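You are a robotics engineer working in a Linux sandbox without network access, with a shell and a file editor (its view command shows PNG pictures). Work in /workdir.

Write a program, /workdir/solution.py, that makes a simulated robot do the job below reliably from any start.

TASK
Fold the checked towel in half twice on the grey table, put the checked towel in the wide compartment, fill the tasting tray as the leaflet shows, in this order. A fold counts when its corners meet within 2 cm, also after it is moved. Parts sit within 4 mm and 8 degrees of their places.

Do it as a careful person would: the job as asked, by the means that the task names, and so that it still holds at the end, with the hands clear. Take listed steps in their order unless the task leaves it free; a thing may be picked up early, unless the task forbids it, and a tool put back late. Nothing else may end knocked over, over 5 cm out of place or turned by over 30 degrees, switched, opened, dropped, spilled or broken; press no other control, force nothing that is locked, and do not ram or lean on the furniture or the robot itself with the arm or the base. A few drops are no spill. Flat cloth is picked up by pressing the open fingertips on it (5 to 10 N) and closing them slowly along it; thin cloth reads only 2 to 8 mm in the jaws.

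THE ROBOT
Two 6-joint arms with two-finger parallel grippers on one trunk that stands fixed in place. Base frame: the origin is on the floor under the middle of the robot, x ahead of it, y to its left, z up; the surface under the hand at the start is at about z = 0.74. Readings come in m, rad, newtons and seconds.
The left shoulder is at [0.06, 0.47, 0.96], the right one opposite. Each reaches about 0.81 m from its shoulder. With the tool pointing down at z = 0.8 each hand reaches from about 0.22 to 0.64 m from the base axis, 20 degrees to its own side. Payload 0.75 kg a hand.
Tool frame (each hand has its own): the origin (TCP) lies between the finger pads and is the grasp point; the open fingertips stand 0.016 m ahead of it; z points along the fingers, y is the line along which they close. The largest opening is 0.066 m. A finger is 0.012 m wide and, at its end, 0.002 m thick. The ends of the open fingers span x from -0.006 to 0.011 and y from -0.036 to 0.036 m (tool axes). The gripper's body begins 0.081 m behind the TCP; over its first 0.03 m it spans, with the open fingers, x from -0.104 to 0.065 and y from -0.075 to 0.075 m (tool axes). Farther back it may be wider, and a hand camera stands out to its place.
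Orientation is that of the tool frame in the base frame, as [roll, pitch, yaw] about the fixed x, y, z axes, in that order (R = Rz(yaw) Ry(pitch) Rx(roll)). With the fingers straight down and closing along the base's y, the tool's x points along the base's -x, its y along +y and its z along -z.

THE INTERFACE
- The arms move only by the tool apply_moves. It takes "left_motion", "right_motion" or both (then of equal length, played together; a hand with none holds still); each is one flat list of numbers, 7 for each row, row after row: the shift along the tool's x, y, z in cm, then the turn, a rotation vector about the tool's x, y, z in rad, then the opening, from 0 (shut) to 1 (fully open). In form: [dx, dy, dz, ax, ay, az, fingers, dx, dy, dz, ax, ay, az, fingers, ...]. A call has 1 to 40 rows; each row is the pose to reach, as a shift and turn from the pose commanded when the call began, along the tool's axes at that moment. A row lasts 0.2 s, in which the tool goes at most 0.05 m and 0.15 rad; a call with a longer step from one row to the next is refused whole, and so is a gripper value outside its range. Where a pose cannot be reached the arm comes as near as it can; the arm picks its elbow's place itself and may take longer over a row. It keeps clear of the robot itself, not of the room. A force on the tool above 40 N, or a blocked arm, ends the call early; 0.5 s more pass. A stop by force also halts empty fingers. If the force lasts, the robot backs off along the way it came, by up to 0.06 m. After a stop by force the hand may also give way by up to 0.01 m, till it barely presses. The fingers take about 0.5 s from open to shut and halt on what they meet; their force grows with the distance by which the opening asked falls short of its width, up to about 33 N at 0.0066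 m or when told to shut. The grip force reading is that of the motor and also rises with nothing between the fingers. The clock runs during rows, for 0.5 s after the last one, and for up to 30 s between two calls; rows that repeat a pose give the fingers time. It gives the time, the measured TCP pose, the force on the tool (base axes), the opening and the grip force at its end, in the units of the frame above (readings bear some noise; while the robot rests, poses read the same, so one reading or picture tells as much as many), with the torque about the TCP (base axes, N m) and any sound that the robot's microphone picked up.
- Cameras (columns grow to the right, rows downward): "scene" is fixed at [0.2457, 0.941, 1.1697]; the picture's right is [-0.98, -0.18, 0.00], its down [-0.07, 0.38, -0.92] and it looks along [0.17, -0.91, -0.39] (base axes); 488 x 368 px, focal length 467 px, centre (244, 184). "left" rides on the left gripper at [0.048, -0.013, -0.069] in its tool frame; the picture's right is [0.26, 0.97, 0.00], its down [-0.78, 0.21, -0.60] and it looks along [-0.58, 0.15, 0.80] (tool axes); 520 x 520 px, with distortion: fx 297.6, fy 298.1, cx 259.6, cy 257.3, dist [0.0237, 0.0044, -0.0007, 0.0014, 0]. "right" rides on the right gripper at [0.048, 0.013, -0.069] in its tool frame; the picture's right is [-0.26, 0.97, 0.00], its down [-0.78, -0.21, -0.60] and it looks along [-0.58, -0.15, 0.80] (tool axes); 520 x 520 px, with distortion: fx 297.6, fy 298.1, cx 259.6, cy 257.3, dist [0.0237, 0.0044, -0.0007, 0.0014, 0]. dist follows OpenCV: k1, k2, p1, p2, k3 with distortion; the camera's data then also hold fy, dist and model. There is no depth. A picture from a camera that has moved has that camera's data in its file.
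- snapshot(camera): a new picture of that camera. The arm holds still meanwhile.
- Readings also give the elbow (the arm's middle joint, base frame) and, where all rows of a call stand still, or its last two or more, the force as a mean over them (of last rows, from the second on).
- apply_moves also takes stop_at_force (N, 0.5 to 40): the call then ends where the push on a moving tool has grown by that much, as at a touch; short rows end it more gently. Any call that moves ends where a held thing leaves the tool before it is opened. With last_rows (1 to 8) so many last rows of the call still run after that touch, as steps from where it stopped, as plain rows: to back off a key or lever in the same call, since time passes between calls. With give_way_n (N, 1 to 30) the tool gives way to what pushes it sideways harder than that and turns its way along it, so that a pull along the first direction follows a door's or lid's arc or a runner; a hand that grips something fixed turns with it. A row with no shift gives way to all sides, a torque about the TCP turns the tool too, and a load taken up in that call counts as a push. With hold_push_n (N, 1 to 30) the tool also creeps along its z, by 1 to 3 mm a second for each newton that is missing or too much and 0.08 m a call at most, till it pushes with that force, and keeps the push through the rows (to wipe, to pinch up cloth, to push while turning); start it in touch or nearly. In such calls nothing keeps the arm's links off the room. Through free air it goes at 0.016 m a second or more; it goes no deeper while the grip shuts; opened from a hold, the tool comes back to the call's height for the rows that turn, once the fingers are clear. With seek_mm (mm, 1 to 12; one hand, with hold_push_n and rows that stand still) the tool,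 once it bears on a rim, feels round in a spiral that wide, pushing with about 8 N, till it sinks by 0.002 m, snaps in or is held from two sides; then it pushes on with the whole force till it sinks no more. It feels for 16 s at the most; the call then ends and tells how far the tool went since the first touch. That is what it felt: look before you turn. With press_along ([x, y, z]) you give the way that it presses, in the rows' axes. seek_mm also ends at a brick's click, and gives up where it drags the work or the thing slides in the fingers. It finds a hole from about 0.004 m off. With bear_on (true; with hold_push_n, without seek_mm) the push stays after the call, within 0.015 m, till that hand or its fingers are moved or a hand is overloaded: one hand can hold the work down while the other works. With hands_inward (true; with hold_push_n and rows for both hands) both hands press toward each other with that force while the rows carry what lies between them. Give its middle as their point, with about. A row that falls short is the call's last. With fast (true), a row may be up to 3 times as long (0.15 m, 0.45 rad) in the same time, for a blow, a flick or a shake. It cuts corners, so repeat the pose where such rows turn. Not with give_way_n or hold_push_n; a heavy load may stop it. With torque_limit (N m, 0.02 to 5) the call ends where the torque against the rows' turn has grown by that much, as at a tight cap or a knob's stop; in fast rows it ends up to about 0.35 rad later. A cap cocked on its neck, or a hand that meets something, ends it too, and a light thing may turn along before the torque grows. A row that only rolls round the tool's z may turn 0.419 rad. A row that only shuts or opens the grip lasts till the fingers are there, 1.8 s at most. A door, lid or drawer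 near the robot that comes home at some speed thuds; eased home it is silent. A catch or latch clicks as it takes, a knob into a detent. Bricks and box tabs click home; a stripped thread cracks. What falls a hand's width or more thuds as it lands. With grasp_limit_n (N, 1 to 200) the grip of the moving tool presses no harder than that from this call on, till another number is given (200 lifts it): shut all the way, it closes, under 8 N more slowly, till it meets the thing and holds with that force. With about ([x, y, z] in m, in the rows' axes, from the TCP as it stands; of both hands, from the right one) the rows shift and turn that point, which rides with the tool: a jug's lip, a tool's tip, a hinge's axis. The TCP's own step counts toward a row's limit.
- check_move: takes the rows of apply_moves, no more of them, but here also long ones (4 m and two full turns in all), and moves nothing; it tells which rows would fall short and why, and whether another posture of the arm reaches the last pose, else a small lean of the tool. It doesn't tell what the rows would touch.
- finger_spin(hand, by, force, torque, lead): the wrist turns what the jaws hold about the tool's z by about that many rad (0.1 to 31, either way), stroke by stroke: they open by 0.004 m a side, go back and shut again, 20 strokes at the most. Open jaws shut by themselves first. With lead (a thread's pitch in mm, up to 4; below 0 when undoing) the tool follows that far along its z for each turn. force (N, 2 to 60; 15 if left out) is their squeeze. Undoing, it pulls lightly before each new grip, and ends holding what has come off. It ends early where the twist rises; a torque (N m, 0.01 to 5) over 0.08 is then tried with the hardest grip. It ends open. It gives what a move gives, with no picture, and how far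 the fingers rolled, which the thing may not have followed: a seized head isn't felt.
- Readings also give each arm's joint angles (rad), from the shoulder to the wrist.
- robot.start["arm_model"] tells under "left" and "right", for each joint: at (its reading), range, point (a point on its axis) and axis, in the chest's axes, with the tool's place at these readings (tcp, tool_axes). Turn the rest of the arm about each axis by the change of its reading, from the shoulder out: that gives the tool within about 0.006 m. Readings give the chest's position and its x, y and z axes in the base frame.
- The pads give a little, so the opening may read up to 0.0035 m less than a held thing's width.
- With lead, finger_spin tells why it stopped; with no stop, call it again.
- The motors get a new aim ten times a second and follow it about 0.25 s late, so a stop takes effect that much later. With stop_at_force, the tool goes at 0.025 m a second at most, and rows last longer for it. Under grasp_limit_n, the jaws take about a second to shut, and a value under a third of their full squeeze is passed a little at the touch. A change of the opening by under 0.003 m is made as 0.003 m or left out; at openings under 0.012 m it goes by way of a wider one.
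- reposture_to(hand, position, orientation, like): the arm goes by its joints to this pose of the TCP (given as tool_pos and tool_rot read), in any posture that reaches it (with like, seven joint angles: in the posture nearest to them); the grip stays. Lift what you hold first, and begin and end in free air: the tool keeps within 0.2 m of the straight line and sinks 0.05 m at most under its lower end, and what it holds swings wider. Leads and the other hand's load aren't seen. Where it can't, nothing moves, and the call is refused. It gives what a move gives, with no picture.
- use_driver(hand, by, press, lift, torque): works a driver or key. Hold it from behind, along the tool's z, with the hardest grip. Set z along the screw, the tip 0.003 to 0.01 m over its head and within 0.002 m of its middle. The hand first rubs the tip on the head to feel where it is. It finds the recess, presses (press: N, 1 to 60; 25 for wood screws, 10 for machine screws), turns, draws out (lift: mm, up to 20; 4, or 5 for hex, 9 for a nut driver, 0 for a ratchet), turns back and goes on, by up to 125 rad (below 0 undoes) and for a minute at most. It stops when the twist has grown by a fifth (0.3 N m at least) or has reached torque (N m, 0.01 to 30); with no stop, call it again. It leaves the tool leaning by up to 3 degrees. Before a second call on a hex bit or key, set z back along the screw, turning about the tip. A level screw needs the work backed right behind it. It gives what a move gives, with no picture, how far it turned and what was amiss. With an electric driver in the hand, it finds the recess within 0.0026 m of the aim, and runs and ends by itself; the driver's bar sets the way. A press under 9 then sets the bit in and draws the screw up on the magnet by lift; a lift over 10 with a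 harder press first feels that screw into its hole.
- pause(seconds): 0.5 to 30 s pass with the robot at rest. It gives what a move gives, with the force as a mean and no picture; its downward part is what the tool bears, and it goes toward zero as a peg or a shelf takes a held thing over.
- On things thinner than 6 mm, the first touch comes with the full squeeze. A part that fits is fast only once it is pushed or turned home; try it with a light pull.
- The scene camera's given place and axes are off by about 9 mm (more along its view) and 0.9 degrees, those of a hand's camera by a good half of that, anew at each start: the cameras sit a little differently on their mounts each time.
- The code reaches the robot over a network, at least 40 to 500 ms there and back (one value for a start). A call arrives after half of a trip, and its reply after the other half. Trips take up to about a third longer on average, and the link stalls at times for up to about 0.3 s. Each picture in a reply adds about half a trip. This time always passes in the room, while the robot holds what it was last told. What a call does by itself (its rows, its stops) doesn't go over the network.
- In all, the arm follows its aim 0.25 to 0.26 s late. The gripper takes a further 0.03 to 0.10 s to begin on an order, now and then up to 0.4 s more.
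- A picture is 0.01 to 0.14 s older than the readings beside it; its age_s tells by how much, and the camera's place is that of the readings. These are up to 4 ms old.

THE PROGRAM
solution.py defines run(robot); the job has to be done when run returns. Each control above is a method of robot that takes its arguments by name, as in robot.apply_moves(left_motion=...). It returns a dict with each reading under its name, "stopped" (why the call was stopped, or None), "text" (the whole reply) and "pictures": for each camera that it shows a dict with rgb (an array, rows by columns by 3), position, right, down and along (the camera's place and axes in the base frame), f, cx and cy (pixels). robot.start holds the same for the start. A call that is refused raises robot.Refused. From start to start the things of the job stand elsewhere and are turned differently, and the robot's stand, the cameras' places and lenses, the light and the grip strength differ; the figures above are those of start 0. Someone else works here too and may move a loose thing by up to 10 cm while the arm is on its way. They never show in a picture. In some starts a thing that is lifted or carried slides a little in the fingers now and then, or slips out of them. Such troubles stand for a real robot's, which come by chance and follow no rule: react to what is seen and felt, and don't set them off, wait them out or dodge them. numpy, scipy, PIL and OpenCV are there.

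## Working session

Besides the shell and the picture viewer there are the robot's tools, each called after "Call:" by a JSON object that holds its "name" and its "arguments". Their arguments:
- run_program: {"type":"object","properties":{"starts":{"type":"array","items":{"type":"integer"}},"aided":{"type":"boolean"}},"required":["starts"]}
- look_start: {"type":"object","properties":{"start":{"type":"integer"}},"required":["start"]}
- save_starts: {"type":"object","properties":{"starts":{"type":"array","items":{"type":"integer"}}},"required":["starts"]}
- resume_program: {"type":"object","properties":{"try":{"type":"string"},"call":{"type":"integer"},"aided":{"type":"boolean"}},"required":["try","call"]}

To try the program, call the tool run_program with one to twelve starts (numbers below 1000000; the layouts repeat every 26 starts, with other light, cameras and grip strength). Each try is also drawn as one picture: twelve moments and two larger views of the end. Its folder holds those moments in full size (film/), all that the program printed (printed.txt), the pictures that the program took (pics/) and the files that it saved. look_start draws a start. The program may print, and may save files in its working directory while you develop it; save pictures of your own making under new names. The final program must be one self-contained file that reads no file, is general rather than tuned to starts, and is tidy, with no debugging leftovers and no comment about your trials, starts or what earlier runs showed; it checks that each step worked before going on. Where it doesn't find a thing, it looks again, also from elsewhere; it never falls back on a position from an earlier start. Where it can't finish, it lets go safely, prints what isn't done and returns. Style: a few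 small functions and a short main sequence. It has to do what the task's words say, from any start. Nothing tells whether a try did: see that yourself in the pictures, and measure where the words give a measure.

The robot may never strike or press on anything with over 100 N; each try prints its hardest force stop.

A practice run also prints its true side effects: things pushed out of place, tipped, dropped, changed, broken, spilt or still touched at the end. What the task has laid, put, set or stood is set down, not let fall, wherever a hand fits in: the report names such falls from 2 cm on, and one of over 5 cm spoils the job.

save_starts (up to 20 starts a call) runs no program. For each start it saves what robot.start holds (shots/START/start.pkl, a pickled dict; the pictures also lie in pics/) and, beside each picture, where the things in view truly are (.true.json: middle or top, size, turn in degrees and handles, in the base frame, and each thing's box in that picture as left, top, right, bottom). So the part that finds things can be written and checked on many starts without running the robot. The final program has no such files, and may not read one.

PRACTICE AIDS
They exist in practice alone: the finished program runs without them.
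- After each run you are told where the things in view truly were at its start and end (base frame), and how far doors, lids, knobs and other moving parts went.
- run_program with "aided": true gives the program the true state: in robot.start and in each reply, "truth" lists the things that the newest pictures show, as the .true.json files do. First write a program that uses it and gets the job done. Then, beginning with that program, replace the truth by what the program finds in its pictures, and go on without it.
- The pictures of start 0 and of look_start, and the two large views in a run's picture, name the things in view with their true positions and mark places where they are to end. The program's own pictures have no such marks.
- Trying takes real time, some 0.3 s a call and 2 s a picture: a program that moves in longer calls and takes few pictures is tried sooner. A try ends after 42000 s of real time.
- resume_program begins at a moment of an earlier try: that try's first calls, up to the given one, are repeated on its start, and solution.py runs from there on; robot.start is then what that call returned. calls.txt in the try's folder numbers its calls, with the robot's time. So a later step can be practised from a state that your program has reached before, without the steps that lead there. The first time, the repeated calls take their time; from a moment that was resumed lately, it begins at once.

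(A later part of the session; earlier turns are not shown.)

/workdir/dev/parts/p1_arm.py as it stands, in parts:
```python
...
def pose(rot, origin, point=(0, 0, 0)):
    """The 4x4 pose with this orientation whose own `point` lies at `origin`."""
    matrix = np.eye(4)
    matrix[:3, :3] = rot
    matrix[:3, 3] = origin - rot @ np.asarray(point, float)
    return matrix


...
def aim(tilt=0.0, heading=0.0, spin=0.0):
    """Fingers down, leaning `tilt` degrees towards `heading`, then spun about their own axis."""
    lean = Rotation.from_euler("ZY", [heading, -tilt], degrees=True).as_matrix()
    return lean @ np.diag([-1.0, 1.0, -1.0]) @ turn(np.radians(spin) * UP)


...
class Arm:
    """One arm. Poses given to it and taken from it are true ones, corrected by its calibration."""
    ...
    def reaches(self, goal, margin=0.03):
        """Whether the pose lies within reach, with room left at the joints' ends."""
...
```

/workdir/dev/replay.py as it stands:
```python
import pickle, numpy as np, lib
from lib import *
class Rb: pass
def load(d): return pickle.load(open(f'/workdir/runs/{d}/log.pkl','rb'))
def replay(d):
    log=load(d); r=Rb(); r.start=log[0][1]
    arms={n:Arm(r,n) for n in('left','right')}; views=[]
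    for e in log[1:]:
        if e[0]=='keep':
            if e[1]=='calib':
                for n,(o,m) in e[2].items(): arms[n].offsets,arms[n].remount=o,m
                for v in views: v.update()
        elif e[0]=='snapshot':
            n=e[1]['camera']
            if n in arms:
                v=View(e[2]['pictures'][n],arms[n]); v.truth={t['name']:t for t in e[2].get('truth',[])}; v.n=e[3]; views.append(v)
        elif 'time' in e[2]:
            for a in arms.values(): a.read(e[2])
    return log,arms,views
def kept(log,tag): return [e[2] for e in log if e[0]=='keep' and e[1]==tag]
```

```bash
cd /workdir/runs; grep -h '^fold1' 009_*/out.txt | cut -d'|' -f1; grep -h '^T ' 009_*/out.txt | sort -k2,2n -k4,4n | cut -c1-130; grep -h 'Failed\|carry' 009_*/out.txt
```

```text
fold1 57.8 top 0.767 open 0.53 gaps [8, 19, 400, 401, 402, 399] 
fold1 61.6 top 0.756 open 0.51 gaps [13, 7, 401, 399, 401, 399] 
fold1 59.7 top 0.77 open 0.52 gaps [23, 6, 403, 401, 397, 407] 
fold1 52.4 top 0.759 open 0.53 gaps [22, 47, 399, 399, 381, 416] 
fold1 66.3 top 0.766 open 0.52 gaps [8, 3, 403, 402, 402, 403] 
fold1 62.7 top 0.766 open 0.51 gaps [6, 4, 403, 401, 401, 403] 
fold1 62.2 top 0.763 open 0.51 gaps [22, 20, 399, 398, 415, 382] 
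fold1 58.6 top 0.774 open 0.52 gaps [14, 7, 392, 403, 392, 403] 
T 0 k 0 s 0 L bot/top 27 68 R 1 55 w [0.0037, 0.008] [0.0037, 0.0078] gap0 19 8 stopped in row 11 
T 0 k 1 s 7 L bot/top 45 68 R 2 24 w [0.0039, 0.0108] [0.0039, 0.0105] gap0 12 23 stopped in row 14 
T 0 k 3 s 8 L bot/top 1 1 R 1 1 w [0.0086, 0.0049] [0.0084, 0.0049] gap0 26 31 stopped in row 13 
T 1 k 0 s 1 L bot/top 25 27 R 27 47 w [0.0104, 0.004] [0.0101, 0.004] gap0 7 13 
T 1 k 2 s 2 L bot/top 56 61 R 1 23 w [0.0064, 0.0098] [0.0062, 0.0094] gap0 5 24 stopped in row 12 
T 1 k 3 s 10 L bot/top 31 19 R 1 30 w [0.0037, 0.0043] [0.0034, 0.0037] gap0 13 17 
T 2 k 1 s 8 L bot/top 30 17 R 16 33 w [0.0127, 0.0035] [0.0122, 0.0032] gap0 12 6 
T 3 k 0 s 2 L bot/top 1 34 R 58 103 w [0.0083, 0.0035] [0.008, 0.0034] gap0 47 21 
T 3 k 1 s 10 L bot/top 67 68 R 1 40 w [0.0076, 0.0095] [0.0075, 0.0093] gap0 10 25 stopped in row 13 
T 3 k 3 s 0 L bot/top 1 1 R 2 19 w [0.0, 0.0138] [0.0, 0.0069] gap0 61 37 
T 3 k 4 s 7 L bot/top 69 21 R 2 64 w [0.0084, 0.0048] [0.0081, 0.0048] gap0 46 81 stopped in row 14 
T 4 k 0 s 3 L bot/top 65 70 R 74 79 w [0.0076, 0.0036] [0.0041, 0.0034] gap0 3 8 
T 4 k 2 s 4 L bot/top 60 70 R 64 94 w [0.0067, 0.0045] [0.0055, 0.0045] gap0 2 6 
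T 4 k 3 s 1 L bot/top 3 1 R 57 26 w [0.0, 0.0086] [0.0, 0.0056] gap0 6 36 
T 5 k 1 s 0 L bot/top 1 4 R 1 7 w [0.003, 0.0007] [0.0028, 0.0002] gap0 67 39 
T 5 k 2 s 7 L bot/top 62 34 R 2 3 w [0.0048, 0.0015] [0.0048, 0.0] gap0 46 80 stopped in row 13 
T 5 k 4 s 8 L bot/top 1 1 R 6 19 w [0.007, 0.0035] [0.0065, 0.0035] gap0 33 18 
T 6 k 0 s 4 L bot/top 72 74 R 61 91 w [0.0036, 0.0043] [0.0036, 0.0029] gap0 3 6 
T 6 k 1 s 1 L bot/top 2 1 R 64 50 w [0.0, 0.011] [0.0, 0.0074] gap0 6 30 
T 6 k 3 s 2 L bot/top 62 62 R 56 61 w [0.0061, 0.0043] [0.0046, 0.0042] gap0 8 33 
T 6 k 4 s 10 L bot/top 68 69 R 1 41 w [0.0112, 0.0037] [0.0046, 0.0037] gap0 5 12 
T 7 k 0 s 7 L bot/top 60 60 R 62 64 w [0.0084, 0.0075] [0.0051, 0.0063] gap0 20 22 
T 7 k 2 s 8 L bot/top 58 72 R 67 54 w [0.0095, 0.0038] [0.0086, 0.0035] gap0 19 33 
T 8 k 1 s 2 L bot/top 72 77 R 2 95 w [0.0066, 0.0083] [0.0043, 0.0082] gap0 8 23 
T 8 k 2 s 10 L bot/top 64 64 R 1 1 w [0.007, 0.0013] [0.0069, 0.0] gap0 5 19 
T 8 k 4 s 0 L bot/top 1 1 R 3 20 w [0.0025, 0.0039] [0.0018, 0.0032] gap0 72 40 
T 9 k 0 s 8 L bot/top 1 62 R 59 87 w [0.0024, 0.0043] [0.0024, 0.003] gap0 7 14 
T 9 k 4 s 1 L bot/top 3 1 R 1 19 w [0.0, 0.0022] [0.0, 0.002] gap0 6 34 
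T 10 k 0 s 10 L bot/top 62 75 R 37 73 w [0.0045, 0.0032] [0.0042, 0.0032] gap0 6 23 
T 10 k 2 s 0 L bot/top 1 1 R 1 5 w [0.0035, 0.003] [0.0035, 0.0028] gap0 79 58 
T 10 k 3 s 7 L bot/top 70 19 R 2 2 w [0.0084, 0.0105] [0.0081, 0.0102] gap0 64 80 
T 11 k 1 s 4 L bot/top 73 72 R 62 90 w [0.0041, 0.0031] [0.0041, 0.0031] gap0 2 2 
T 11 k 2 s 1 L bot/top 3 1 R 69 64 w [0.0, 0.0085] [0.0, 0.004] gap0 5 22 
T 11 k 4 s 2 L bot/top 62 1 R 59 67 w [0.0046, 0.0038] [0.0046, 0.0038] gap0 3 31 
    raise Failed(f"the {self.name} arm cannot reach a pose")
<run_path>.Failed: the right arm cannot reach a pose
    raise Failed(f"the {self.name} arm cannot reach a pose")
<run_path>.Failed: the right arm cannot reach a pose
```

```bash
cd /workdir/runs
for s in 0 1 2 3 4 7 8 10; do echo $s $(grep -m1 '^ close' 009_start$s/out.txt) $(grep -h '^fold1' 009_start$s/out.txt | cut -d'|' -f2); done; python3 - <<'EOF'
import cv2,glob,numpy as np
ims=[]
for s in (2,3,8,4):
    fs=sorted(glob.glob(f'009_start{s}/pics/*scene.png'))
    for f in fs[1:3]:
        im=cv2.imread(f)[110:300,100:400]; im=cv2.resize(im,None,fx=1.3,fy=1.3); cv2.putText(im,f[4:12]+f[-13:-10],(3,12),0,.45,(0,255,255)); ims.append(im)
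cv2.imwrite('../dev/m.png',np.vstack([np.hstack(ims[:4]),np.hstack(ims[4:])]))
EOF
```

```text
0 close stopped in row 13 (left hand): [0.0039, 0.0097] [[451, -179, 741], [443, -178, 743], [428, 223, 742], [447, 221, 741]]
1 close stopped in row 13 (left hand): [0.0045, 0.0103] [[454, -186, 741], [441, -184, 743], [451, 215, 743], [444, 215, 741]]
2 close [0.0019, 0.0021] [[448, -165, 741], [435, -182, 748], [467, 216, 741], [423, 234, 741]]
3 close [0.0022, 0.0088] [[448, -187, 741], [440, -187, 743], [435, 215, 743], [438, 216, 741]]
4 close [0.0022, 0.0094] [[450, -182, 741], [444, -182, 743], [435, 219, 743], [438, 221, 741]]
7 close stopped in row 13 (left hand): [0.0048, 0.0048] [[440, -192, 741], [454, -175, 743], [438, 223, 741], [451, 207, 741]]
8 close [0.0024, 0.0089] [[446, -168, 741], [437, -179, 744], [441, 224, 743], [434, 224, 741]]
10 close stopped in row 12 (left hand): [0.0076, 0.0109] [[450, -178, 741], [427, -182, 743], [441, 219, 742], [438, 225, 741]]
```

View /workdir/dev/m.png

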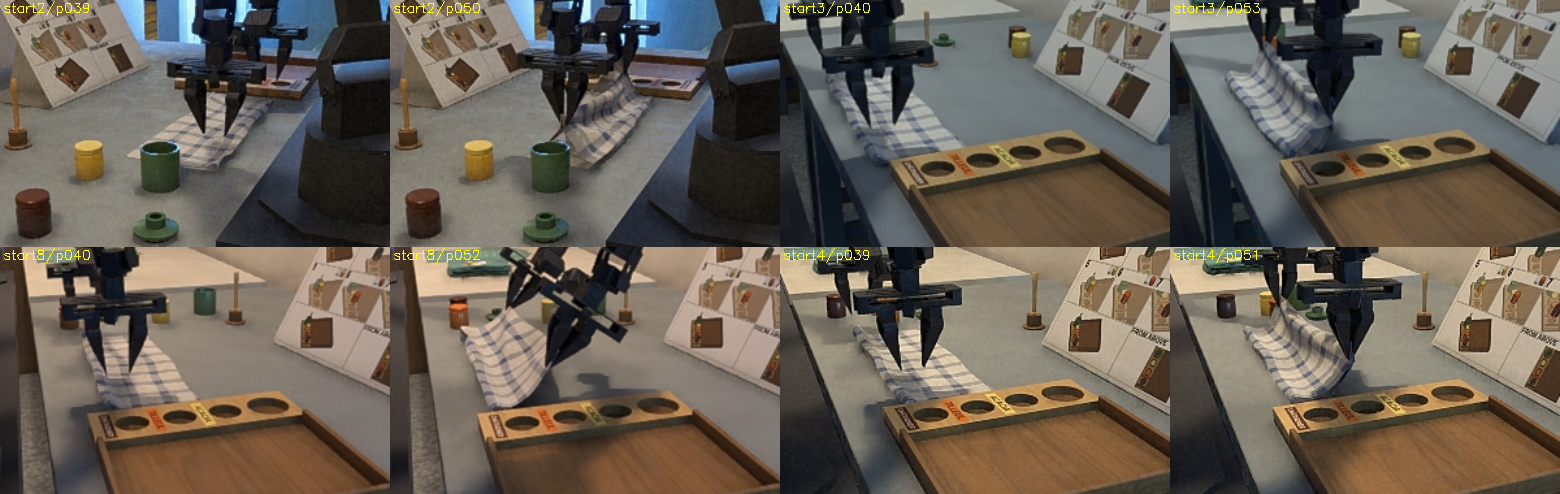

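```bash
cd /workdir/dev; grep -h '^fold1' ../runs/008_*/out.txt | sed -E 's/.*open [0-9.]+//' | cut -c1-75; cat > /tmp/t.py <<'EOF'
import sys; sys.path.insert(0,'/workdir/dev')
from replay import *
np.set_printoptions(precision=3,suppress=True,linewidth=200)
log=load('008_start0'); r=Rb(); r.start=log[0][1]; R=Arm(r,'right')
print(R.points,R.limits.T)
for tilt,hd in ((0,0),(20,60),(35,60),(25,90),(40,90),(38,0)):
    print(tilt,hd,end=': ')
    for z in (.76,.86,.96,1.06):
        print(z,[round(float(max([y for y in np.arange(-.4,.4,.01) if R.reaches(pose(aim(tilt,hd),np.array([x,y,z])))]+[-9])),2) for x in (.32,.37,.42,.47)],end=' ')
    print()
EOF
python3 /tmp/t.py
```

```text
 [[435, -191, 741], [445, -184, 741], [438, 219, 742], [434, 212, 741]] gap
 [[431, -190, 741], [440, -183, 743], [435, 219, 742], [434, 210, 741]] gap
 [[427, -178, 741], [439, -172, 743], [434, 230, 743], [428, 223, 741]] gap
 [[429, -193, 741], [442, -187, 743], [437, 215, 742], [434, 207, 741]] gap
 [[423, -190, 741], [436, -184, 743], [428, 218, 743], [423, 209, 741]] gap
 [[421, -226, 741], [425, -218, 743], [434, 182, 741], [421, 174, 741]] gap
 [[463, -206, 741], [468, -188, 741], [674, 37, 741], [416, 129, 742]] gaps
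 [[426, -192, 741], [443, -185, 742], [443, 218, 742], [437, 210, 741]] gap
[[ 0.06  -0.47   0.912]
 [ 0.06  -0.47   0.96 ]
 [ 0.134 -0.378  1.242]
 [ 0.26  -0.222  1.238]
 [ 0.323 -0.144  1.236]
 [ 0.322 -0.146  1.131]] [[-3.054 -1.815  0.035 -3.054 -1.833 -3.054]
 [ 3.054  1.222  3.107  3.054  2.199  3.054]]
0 0: 0.76 [0.06, 0.03, 0.0, -0.04] 0.86 [0.06, 0.03, 0.0, -0.05] 0.96 [0.03, 0.0, -0.04, -0.08] 1.06 [-0.02, -0.06, -0.1, -0.15] 
20 60: 0.76 [0.13, 0.11, 0.08, 0.04] 0.86 [0.13, 0.11, 0.08, 0.04] 0.96 [0.11, 0.08, 0.05, 0.01] 1.06 [0.06, 0.03, 0.0, -0.05] 
35 60: 0.76 [0.17, 0.15, 0.13, 0.09] 0.86 [0.19, 0.17, 0.14, 0.11] 0.96 [0.17, 0.14, 0.12, 0.08] 1.06 [0.12, 0.1, 0.07, 0.03] 
25 90: 0.76 [0.14, 0.11, 0.08, 0.04] 0.86 [0.15, 0.12, 0.08, 0.04] 0.96 [0.12, 0.09, 0.06, 0.01] 1.06 [0.07, 0.04, 0.0, -0.05] 
40 90: 0.76 [0.17, 0.15, 0.11, 0.07] 0.86 [0.19, 0.17, 0.13, 0.09] 0.96 [0.17, 0.15, 0.11, 0.07] 1.06 [0.13, 0.1, 0.06, 0.01] 
38 0: 0.76 [0.09, 0.08, 0.06, 0.03] 0.86 [0.11, 0.09, 0.07, 0.05] 0.96 [0.09, 0.07, 0.05, 0.03] 1.06 [0.05, 0.03, 0.01, -0.01] 
```

```bash
cd /workdir; ls -la dev dev/parts runs | head -100
```

```text
dev:
total 1296
drwxr-xr-x 3 agent agent    4096 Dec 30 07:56 .
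drwxr-xr-x 8 agent agent    4096 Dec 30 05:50 ..
-rw-r--r-- 1 agent agent    4105 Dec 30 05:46 ba_finger.pkl
-rw-r--r-- 1 agent agent    3759 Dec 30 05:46 ba_finger.py
-rw-r--r-- 1 agent agent    2889 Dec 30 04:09 ba_tray.pkl
-rw-r--r-- 1 agent agent    3558 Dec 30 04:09 ba_tray.py
-rwxr-xr-x 1 agent agent     282 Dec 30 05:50 build.sh
-rw-r--r-- 1 agent agent     546 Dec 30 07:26 cal1.py
-rw-r--r-- 1 agent agent    3171 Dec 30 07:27 cal2.py
-rw-r--r-- 1 agent agent     900 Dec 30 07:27 cal3.py
-rw-r--r-- 1 agent agent    2909 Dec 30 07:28 cal4.py
-rw-r--r-- 1 agent agent     782 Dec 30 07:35 cal5.py
-rw-r--r-- 1 agent agent    2026 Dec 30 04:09 edge0.py
-rw-r--r-- 1 agent agent     482 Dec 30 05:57 fr.py
-rw-r--r-- 1 agent agent    1293 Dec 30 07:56 fr2.py
-rw-r--r-- 1 agent agent     825 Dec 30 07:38 geo.py
-rw-r--r-- 1 agent agent     976 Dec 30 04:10 kin0.py
-rw-r--r-- 1 agent agent   29434 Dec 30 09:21 lib.py
-rw-r--r-- 1 agent agent 1194693 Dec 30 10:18 m.png
-rw-r--r-- 1 agent agent     343 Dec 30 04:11 mkid.py
-rw-r--r-- 1 agent agent     935 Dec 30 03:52 mont.py
drwxr-xr-x 2 agent agent    4096 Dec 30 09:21 parts
-rw-r--r-- 1 agent agent     852 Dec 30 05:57 replay.py
-rw-r--r-- 1 agent agent     288 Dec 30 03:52 truth.py
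-rw-r--r-- 1 agent agent    1610 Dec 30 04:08 vis0.py

dev/parts:
total 92
drwxr-xr-x 2 agent agent  4096 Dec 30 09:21 .
drwxr-xr-x 3 agent agent  4096 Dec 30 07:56 ..
-rw-r--r-- 1 agent agent  2951 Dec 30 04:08 base0.py
-rw-r--r-- 1 agent agent  2509 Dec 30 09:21 cloth0.py
-rw-r--r-- 1 agent agent   904 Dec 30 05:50 devlog.py
-rw-r--r-- 1 agent agent  1254 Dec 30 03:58 exp1.py
-rw-r--r-- 1 agent agent  2080 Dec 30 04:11 exp2.py
-rw-r--r-- 1 agent agent  1458 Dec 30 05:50 exp3.py
-rw-r--r-- 1 agent agent  3006 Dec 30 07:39 exp4.py
-rw-r--r-- 1 agent agent  5246 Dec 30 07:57 exp5.py
-rw-r--r-- 1 agent agent  2416 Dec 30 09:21 exp6.py
-rw-r--r-- 1 agent agent  1237 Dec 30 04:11 ids.py
-rw-r--r-- 1 agent agent  8640 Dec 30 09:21 p1_arm.py
-rw-r--r-- 1 agent agent  2967 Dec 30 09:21 p1b_play.py
-rw-r--r-- 1 agent agent 14076 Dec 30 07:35 p2_view.py
-rw-r--r-- 1 agent agent  2599 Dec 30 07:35 p3_towel.py
-rw-r--r-- 1 agent agent  1152 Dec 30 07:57 p4_survey.py

runs:
total 180
drwxr-xr-x 45 agent agent 4096 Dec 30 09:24 .
drwxr-xr-x  8 agent agent 4096 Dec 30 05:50 ..
drwxr-xr-x  4 agent agent 4096 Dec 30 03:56 003_start0
drwxr-xr-x  4 agent agent 4096 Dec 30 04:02 004_start0
drwxr-xr-x  4 agent agent 4096 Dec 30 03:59 004_start1
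drwxr-xr-x  4 agent agent 4096 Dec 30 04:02 004_start2
drwxr-xr-x  4 agent agent 4096 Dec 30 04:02 004_start4
drwxr-xr-x  4 agent agent 4096 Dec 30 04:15 005_start0
drwxr-xr-x  4 agent agent 4096 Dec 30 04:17 005_start24
drwxr-xr-x  4 agent agent 4096 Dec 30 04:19 005_start26
drwxr-xr-x  4 agent agent 4096 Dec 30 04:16 005_start33
drwxr-xr-x  4 agent agent 4096 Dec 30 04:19 005_start7
drwxr-xr-x  4 agent agent 4096 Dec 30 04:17 005_start8
drwxr-xr-x  4 agent agent 4096 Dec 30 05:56 006_start0
drwxr-xr-x  4 agent agent 4096 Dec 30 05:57 006_start3
drwxr-xr-x  4 agent agent 4096 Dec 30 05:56 006_start5
drwxr-xr-x  4 agent agent 4096 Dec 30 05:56 006_start6
drwxr-xr-x  4 agent agent 4096 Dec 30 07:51 007_start0
drwxr-xr-x  4 agent agent 4096 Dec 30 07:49 007_start1
drwxr-xr-x  4 agent agent 4096 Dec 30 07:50 007_start10
drwxr-xr-x  4 agent agent 4096 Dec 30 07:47 007_start11
drwxr-xr-x  4 agent agent 4096 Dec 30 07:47 007_start2
drwxr-xr-x  4 agent agent 4096 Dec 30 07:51 007_start3
drwxr-xr-x  4 agent agent 4096 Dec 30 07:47 007_start4
drwxr-xr-x  4 agent agent 4096 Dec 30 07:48 007_start5
drwxr-xr-x  4 agent agent 4096 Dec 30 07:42 007_start6
drwxr-xr-x  4 agent agent 4096 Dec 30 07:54 007_start7
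drwxr-xr-x  4 agent agent 4096 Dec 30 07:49 007_start8
drwxr-xr-x  4 agent agent 4096 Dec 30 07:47 007_start9
drwxr-xr-x  4 agent agent 4096 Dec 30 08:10 008_start0
drwxr-xr-x  4 agent agent 4096 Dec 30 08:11 008_start1
drwxr-xr-x  4 agent agent 4096 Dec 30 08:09 008_start2
drwxr-xr-x  4 agent agent 4096 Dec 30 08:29 008_start3
drwxr-xr-x  4 agent agent 4096 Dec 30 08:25 008_start4
drwxr-xr-x  4 agent agent 4096 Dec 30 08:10 008_start5
drwxr-xr-x  4 agent agent 4096 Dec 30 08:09 008_start6
drwxr-xr-x  4 agent agent 4096 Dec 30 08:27 008_start7
drwxr-xr-x  4 agent agent 4096 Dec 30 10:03 009_start0
drwxr-xr-x  4 agent agent 4096 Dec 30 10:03 009_start1
drwxr-xr-x  4 agent agent 4096 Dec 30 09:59 009_start10
drwxr-xr-x  4 agent agent 4096 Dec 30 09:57 009_start2
drwxr-xr-x  4 agent agent 4096 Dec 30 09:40 009_start3
drwxr-xr-x  4 agent agent 4096 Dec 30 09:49 009_start4
drwxr-xr-x  4 agent agent 4096 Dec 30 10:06 009_start7
drwxr-xr-x  4 agent agent 4096 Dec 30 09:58 009_start8
```

```bash
cd /workdir/dev; cat parts/p1_arm.py parts/p1b_play.py
```

```text
import cv2
import numpy as np
from scipy import ndimage
from scipy.spatial.transform import Rotation

TABLE = 0.740
JAWS = 0.066                              # largest opening
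TIP = np.array([0.0036, 0.0, 0.0159])     # middle of the fingertips, in the tool frame
UP = np.array([0.0, 0.0, 1.0])
JOINTS = [0, 1, 3, 4, 5, 6]               # the readings that belong to real joints
SLACK = np.radians([0.05, 0.48, 0.3, 0.0, 0.12, 0.05])    # how far friction holds each joint behind its command
SAG = np.radians([0, 0.34, 0, 0, 0.05, 0])                  # how far its weight takes it off besides


class Failed(Exception):
    """A step did not work out."""


# ---------------------------------------------------------------- geometry

def norm(v):
    return np.linalg.norm(v, axis=-1)


def unit(v):
    return v / np.maximum(norm(v), 1e-12)[..., None]


def turn(vector):
    return cv2.Rodrigues(np.asarray(vector, float))[0]


def angle_of(rot):
    return Rotation.from_matrix(rot).as_rotvec()


def at(xy, z):
    return np.array([xy[0], xy[1], z])


def pose(rot, origin, point=(0, 0, 0)):
    """The 4x4 pose with this orientation whose own `point` lies at `origin`."""
    matrix = np.eye(4)
    matrix[:3, :3] = rot
    matrix[:3, 3] = origin - rot @ np.asarray(point, float)
    return matrix


def place(frame, points):
    return np.asarray(points, float) @ frame[:3, :3].T + frame[:3, 3]


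def shifted(frame, by):
    return pose(frame[:3, :3], frame[:3, 3] + by)


def nudge(six):
    return pose(turn(six[:3]), six[3:])


def aim(tilt=0.0, heading=0.0, spin=0.0):
    """Fingers down, leaning `tilt` degrees towards `heading`, then spun about their own axis."""
    lean = Rotation.from_euler("ZY", [heading, -tilt], degrees=True).as_matrix()
    return lean @ np.diag([-1.0, 1.0, -1.0]) @ turn(np.radians(spin) * UP)


def between(start, end, count):
    spin = angle_of(start[:3, :3].T @ end[:3, :3])
    return [pose(start[:3, :3] @ turn(spin * t), start[:3, 3] * (1 - t) + end[:3, 3] * t)
            for t in np.arange(1, count + 1) / count]


def distance(one, other):
    """How far two poses are apart, with a turn counted at the end of a 10 cm lever."""
    return max(norm(one[:3, 3] - other[:3, 3]), 0.1 * norm(angle_of(one[:3, :3].T @ other[:3, :3])))


def flat(points):
    """x and y as complex numbers."""
    return points[..., 0] + 1j * points[..., 1]


def best_fit(residuals, count, rounds):
    """Robust least squares, with residuals in units of their noise and the numbers in units of their spread."""
    numbers = np.zeros(count)
    for k in range(rounds):
        now = residuals(numbers)
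        slopes = np.array([residuals(numbers + step) - now for step in 1e-4 * np.eye(count)]).T * 1e4
        weights = 1 / (1 + (now / max(2.0, 30 * 0.4 ** k)) ** 2)
        numbers -= np.linalg.solve(slopes.T @ (slopes * weights[:, None]) + np.eye(count),
                                   slopes.T @ (now * weights) + numbers)
    return numbers, residuals(numbers)


def rows_needed(start, end, step):
    spin = norm(angle_of(start[:3, :3].T @ end[:3, :3]))
    return int(max(norm(end[:3, 3] - start[:3, 3]) / step, spin / min(0.12, 6 * step))) + 1


# ---------------------------------------------------------------- arms

class Arm:
    """One arm. Poses given to it and taken from it are true ones, corrected by its calibration."""

    def __init__(self, robot, name):
        self.robot, self.name = robot, name
        self.side = 1 if name == "left" else -1
        model, chest = robot.start["arm_model"][name], np.array(robot.start["chest position"])
        self.zero, self.limits = np.array(model["at"])[JOINTS], np.array(model["range"])[JOINTS]
        self.points = np.array(model["point"])[JOINTS] + chest
        self.axes = unit(np.array(model["axis"])[JOINTS])
        self.home = pose(turn(angle_of(np.array(model["tool_axes"]).T)), model["tcp"] + chest)
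        self.offsets = np.zeros(6)        # true minus read joint angles
        self.read(robot.start)
        self.mount = np.linalg.inv(self.reading) @ camera_pose(robot.start["pictures"][name])
        self.remount = np.eye(4)          # true camera in the frame of the stated one
        self.opening = 1.0
        self.heading = np.zeros(6)        # the way each joint last went
        self.sync()

    def read(self, reply):
        get = lambda what: reply[f"{self.name}_{what}"]
        self.reading = pose(Rotation.from_euler("xyz", get("tool_rot")).as_matrix(), np.array(get("tool_pos")))
        self.joints = self.solve(self.reading, np.array(get("joint angles"))[JOINTS])
        self.width, self.squeeze = get("grip_width"), get("gripper_force")
        self.force = np.array(get("contact_force"))

    def sync(self):
        """Take the place where the arm stands as the one that is commanded."""
        self.command, self.goal = self.joints.copy(), self.tool

    def forward(self, joints):
        """Tool pose and Jacobian at these joint angles."""
        frame, axes, points = np.eye(4), [], []
        for axis, point, change in zip(self.axes, self.points, joints - self.zero):
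            axes.append(frame[:3, :3] @ axis)
            points.append(place(frame, point))
            frame = frame @ pose(turn(axis * change), point, point)
        frame = frame @ self.home
        return frame, np.vstack([np.cross(axes, frame[:3, 3] - points).T, np.transpose(axes)])

    def solve(self, goal, joints):
        """Joint angles nearest to `joints` that give the pose, or come closest to it."""
        for _ in range(25):
            frame, jacobian = self.forward(joints)
            error = np.r_[goal[:3, 3] - frame[:3, 3], angle_of(goal[:3, :3] @ frame[:3, :3].T)]
            if norm(error) < 2e-5:
                break
            step = np.linalg.solve(jacobian.T @ jacobian + 1e-5 * np.eye(6), jacobian.T @ error)
            joints = joints + step * min(1.0, 0.4 / max(abs(step).max(), 1e-9))
        return joints

    def reaches(self, goal, margin=0.03):
        """Whether the pose lies within reach, with room left at the joints' ends."""
        wrist = place(goal, [0, 0, -0.2]) - self.points[1]
        if norm(wrist) > 0.601:
            return False
        waist = np.arctan2(wrist[1], wrist[0]) * self.axes[0, 2]
        joints = self.solve(goal, np.array([waist, 0.5, 1.2, 0.0, 1.2, 0.0]))
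        if norm(self.forward(joints)[0][:3, 3] - goal[:3, 3]) > 1e-3:
            return False
        joints = joints - self.offsets
        return bool(np.all((joints > self.limits[:, 0] + margin) & (joints < self.limits[:, 1] - margin)))

    def nearest(self, goal):
        """The pose, drawn in towards the shoulder as far as it takes to reach it."""
        inward = unit(at(self.points[1] - goal[:3, 3], 0))
        for by in np.arange(0, 0.3, 0.01):
            if self.reaches(shifted(goal, by * inward)):
                return shifted(goal, by * inward)
        raise Failed(f"the {self.name} arm cannot reach a pose")

    def correction(self, joints, offsets):
        """What turns a pose read at these joint angles into the true one."""
        return self.forward(joints + offsets)[0] @ np.linalg.inv(self.forward(joints)[0])

    @property
    def tool(self):
        return self.forward(self.joints + self.offsets)[0]

    @property
    def tip(self):
        return place(self.tool, TIP)

    def line(self, *goals, step=0.04):
        """Poses from the last goal along straight lines through these."""
        path = [self.goal]
        for goal in goals:
            path += between(path[-1], goal, rows_needed(path[-1], goal, step))
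        return path[1:]

    def commands(self, path):
        """Joint commands for a path: each joint is led by as much as friction holds it back."""
        joints, out = self.joints + self.offsets, []
        for goal in path:
            wanted = self.solve(goal, joints)
            if distance(self.forward(wanted)[0], goal) > 0.002:
                raise Failed(f"the {self.name} arm cannot reach a pose")
            moving = abs(wanted - joints) > 0.0012
            self.heading = np.where(moving, np.sign(wanted - joints), self.heading)
            out.append(wanted - self.offsets - SAG + SLACK * self.heading)
            joints = wanted
        return np.clip(out, self.limits[:, 0] + 0.002, self.limits[:, 1] - 0.002)

    def rows(self, commands, openings):
        back = np.linalg.inv(self.forward(self.command)[0])
        return as_rows([back @ self.forward(joints)[0] for joints in commands], openings)

    def look(self):
        return View(self.robot.snapshot(camera=self.name)["pictures"][self.name], self)


def as_rows(frames, openings):
    return [round(float(v), 5) for frame, opening in zip(frames, np.clip(openings, 0, 1))
            for v in (*100 * frame[:3, 3], *angle_of(frame[:3, :3]), opening)]


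def play(paths, openings=None, free=True, **options):
    """Move one or both arms along their paths; `openings` gives an arm's opening at the end, or for each row.

    `free` tells that the arms end in free air, where what they lag can be put down to friction alone.
    """
    count = max(len(path) for path in paths.values())
    plans = {}
    for arm, path in paths.items():
        wanted = (openings or {}).get(arm, arm.opening)
        grips = np.linspace(arm.opening, wanted, count + 1)[1:] if np.isscalar(wanted) else np.array(wanted)
        path = path + path[-1:] * (count - len(path))
        plans[arm] = path, arm.commands(path), np.clip(grips, 0, 1)
    for first in range(0, count, 40):
        part = slice(first, first + 40)
        rows = {f"{arm.name}_motion": arm.rows(commands[part], grips[part])
                for arm, (_, commands, grips) in plans.items()}
        reply = arm.robot.apply_moves(**rows, **options)
        for arm, (path, commands, grips) in plans.items():
            arm.read(reply)
            arm.goal, arm.command, arm.opening = path[part][-1], commands[part][-1], float(grips[part][-1])
        if reply["stopped"]:
            for arm in plans:
                arm.sync()
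            return reply
    for arm in plans if free else ():
        arm.command = arm.joints - SAG + SLACK * arm.heading
    return reply


def move(goals, openings=None, step=0.04, within=None, **options):
    """Take the arms to their poses together along straight lines, and correct until they are `within` so much."""
    count = max(rows_needed(arm.goal, goal, step) for arm, goal in goals.items())
    reply = play({arm: between(arm.goal, goal, count) + [goal] for arm, goal in goals.items()}, openings, **options)
    for _ in range(4 if within else 0):
        astray = {arm: [goal] * 2 for arm, goal in goals.items() if distance(arm.tool, goal) > within}
        if reply["stopped"] or not astray:
            break
        reply = play(astray)
    return reply


def rub(openings, paths=None, **options):
    """Rows for arms that bear on something: an opening for each row, and poses that keep the present push."""
    rows = {}
    for arm, grips in openings.items():
        path = (paths or {}).get(arm, [arm.goal])
        frames = [np.linalg.inv(arm.goal) @ path[min(k, len(path) - 1)] for k in range(len(grips))]
        rows[f"{arm.name}_motion"] = as_rows(frames, grips)
        arm.command = arm.solve(arm.forward(arm.command)[0] @ frames[-1], arm.command)
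        arm.goal, arm.opening = arm.goal @ frames[-1], float(np.clip(grips[-1], 0, 1))
    reply = arm.robot.apply_moves(**rows, **options)
    for arm in openings:
        arm.read(reply)
        if reply["stopped"]:
            arm.sync()
    return reply
```

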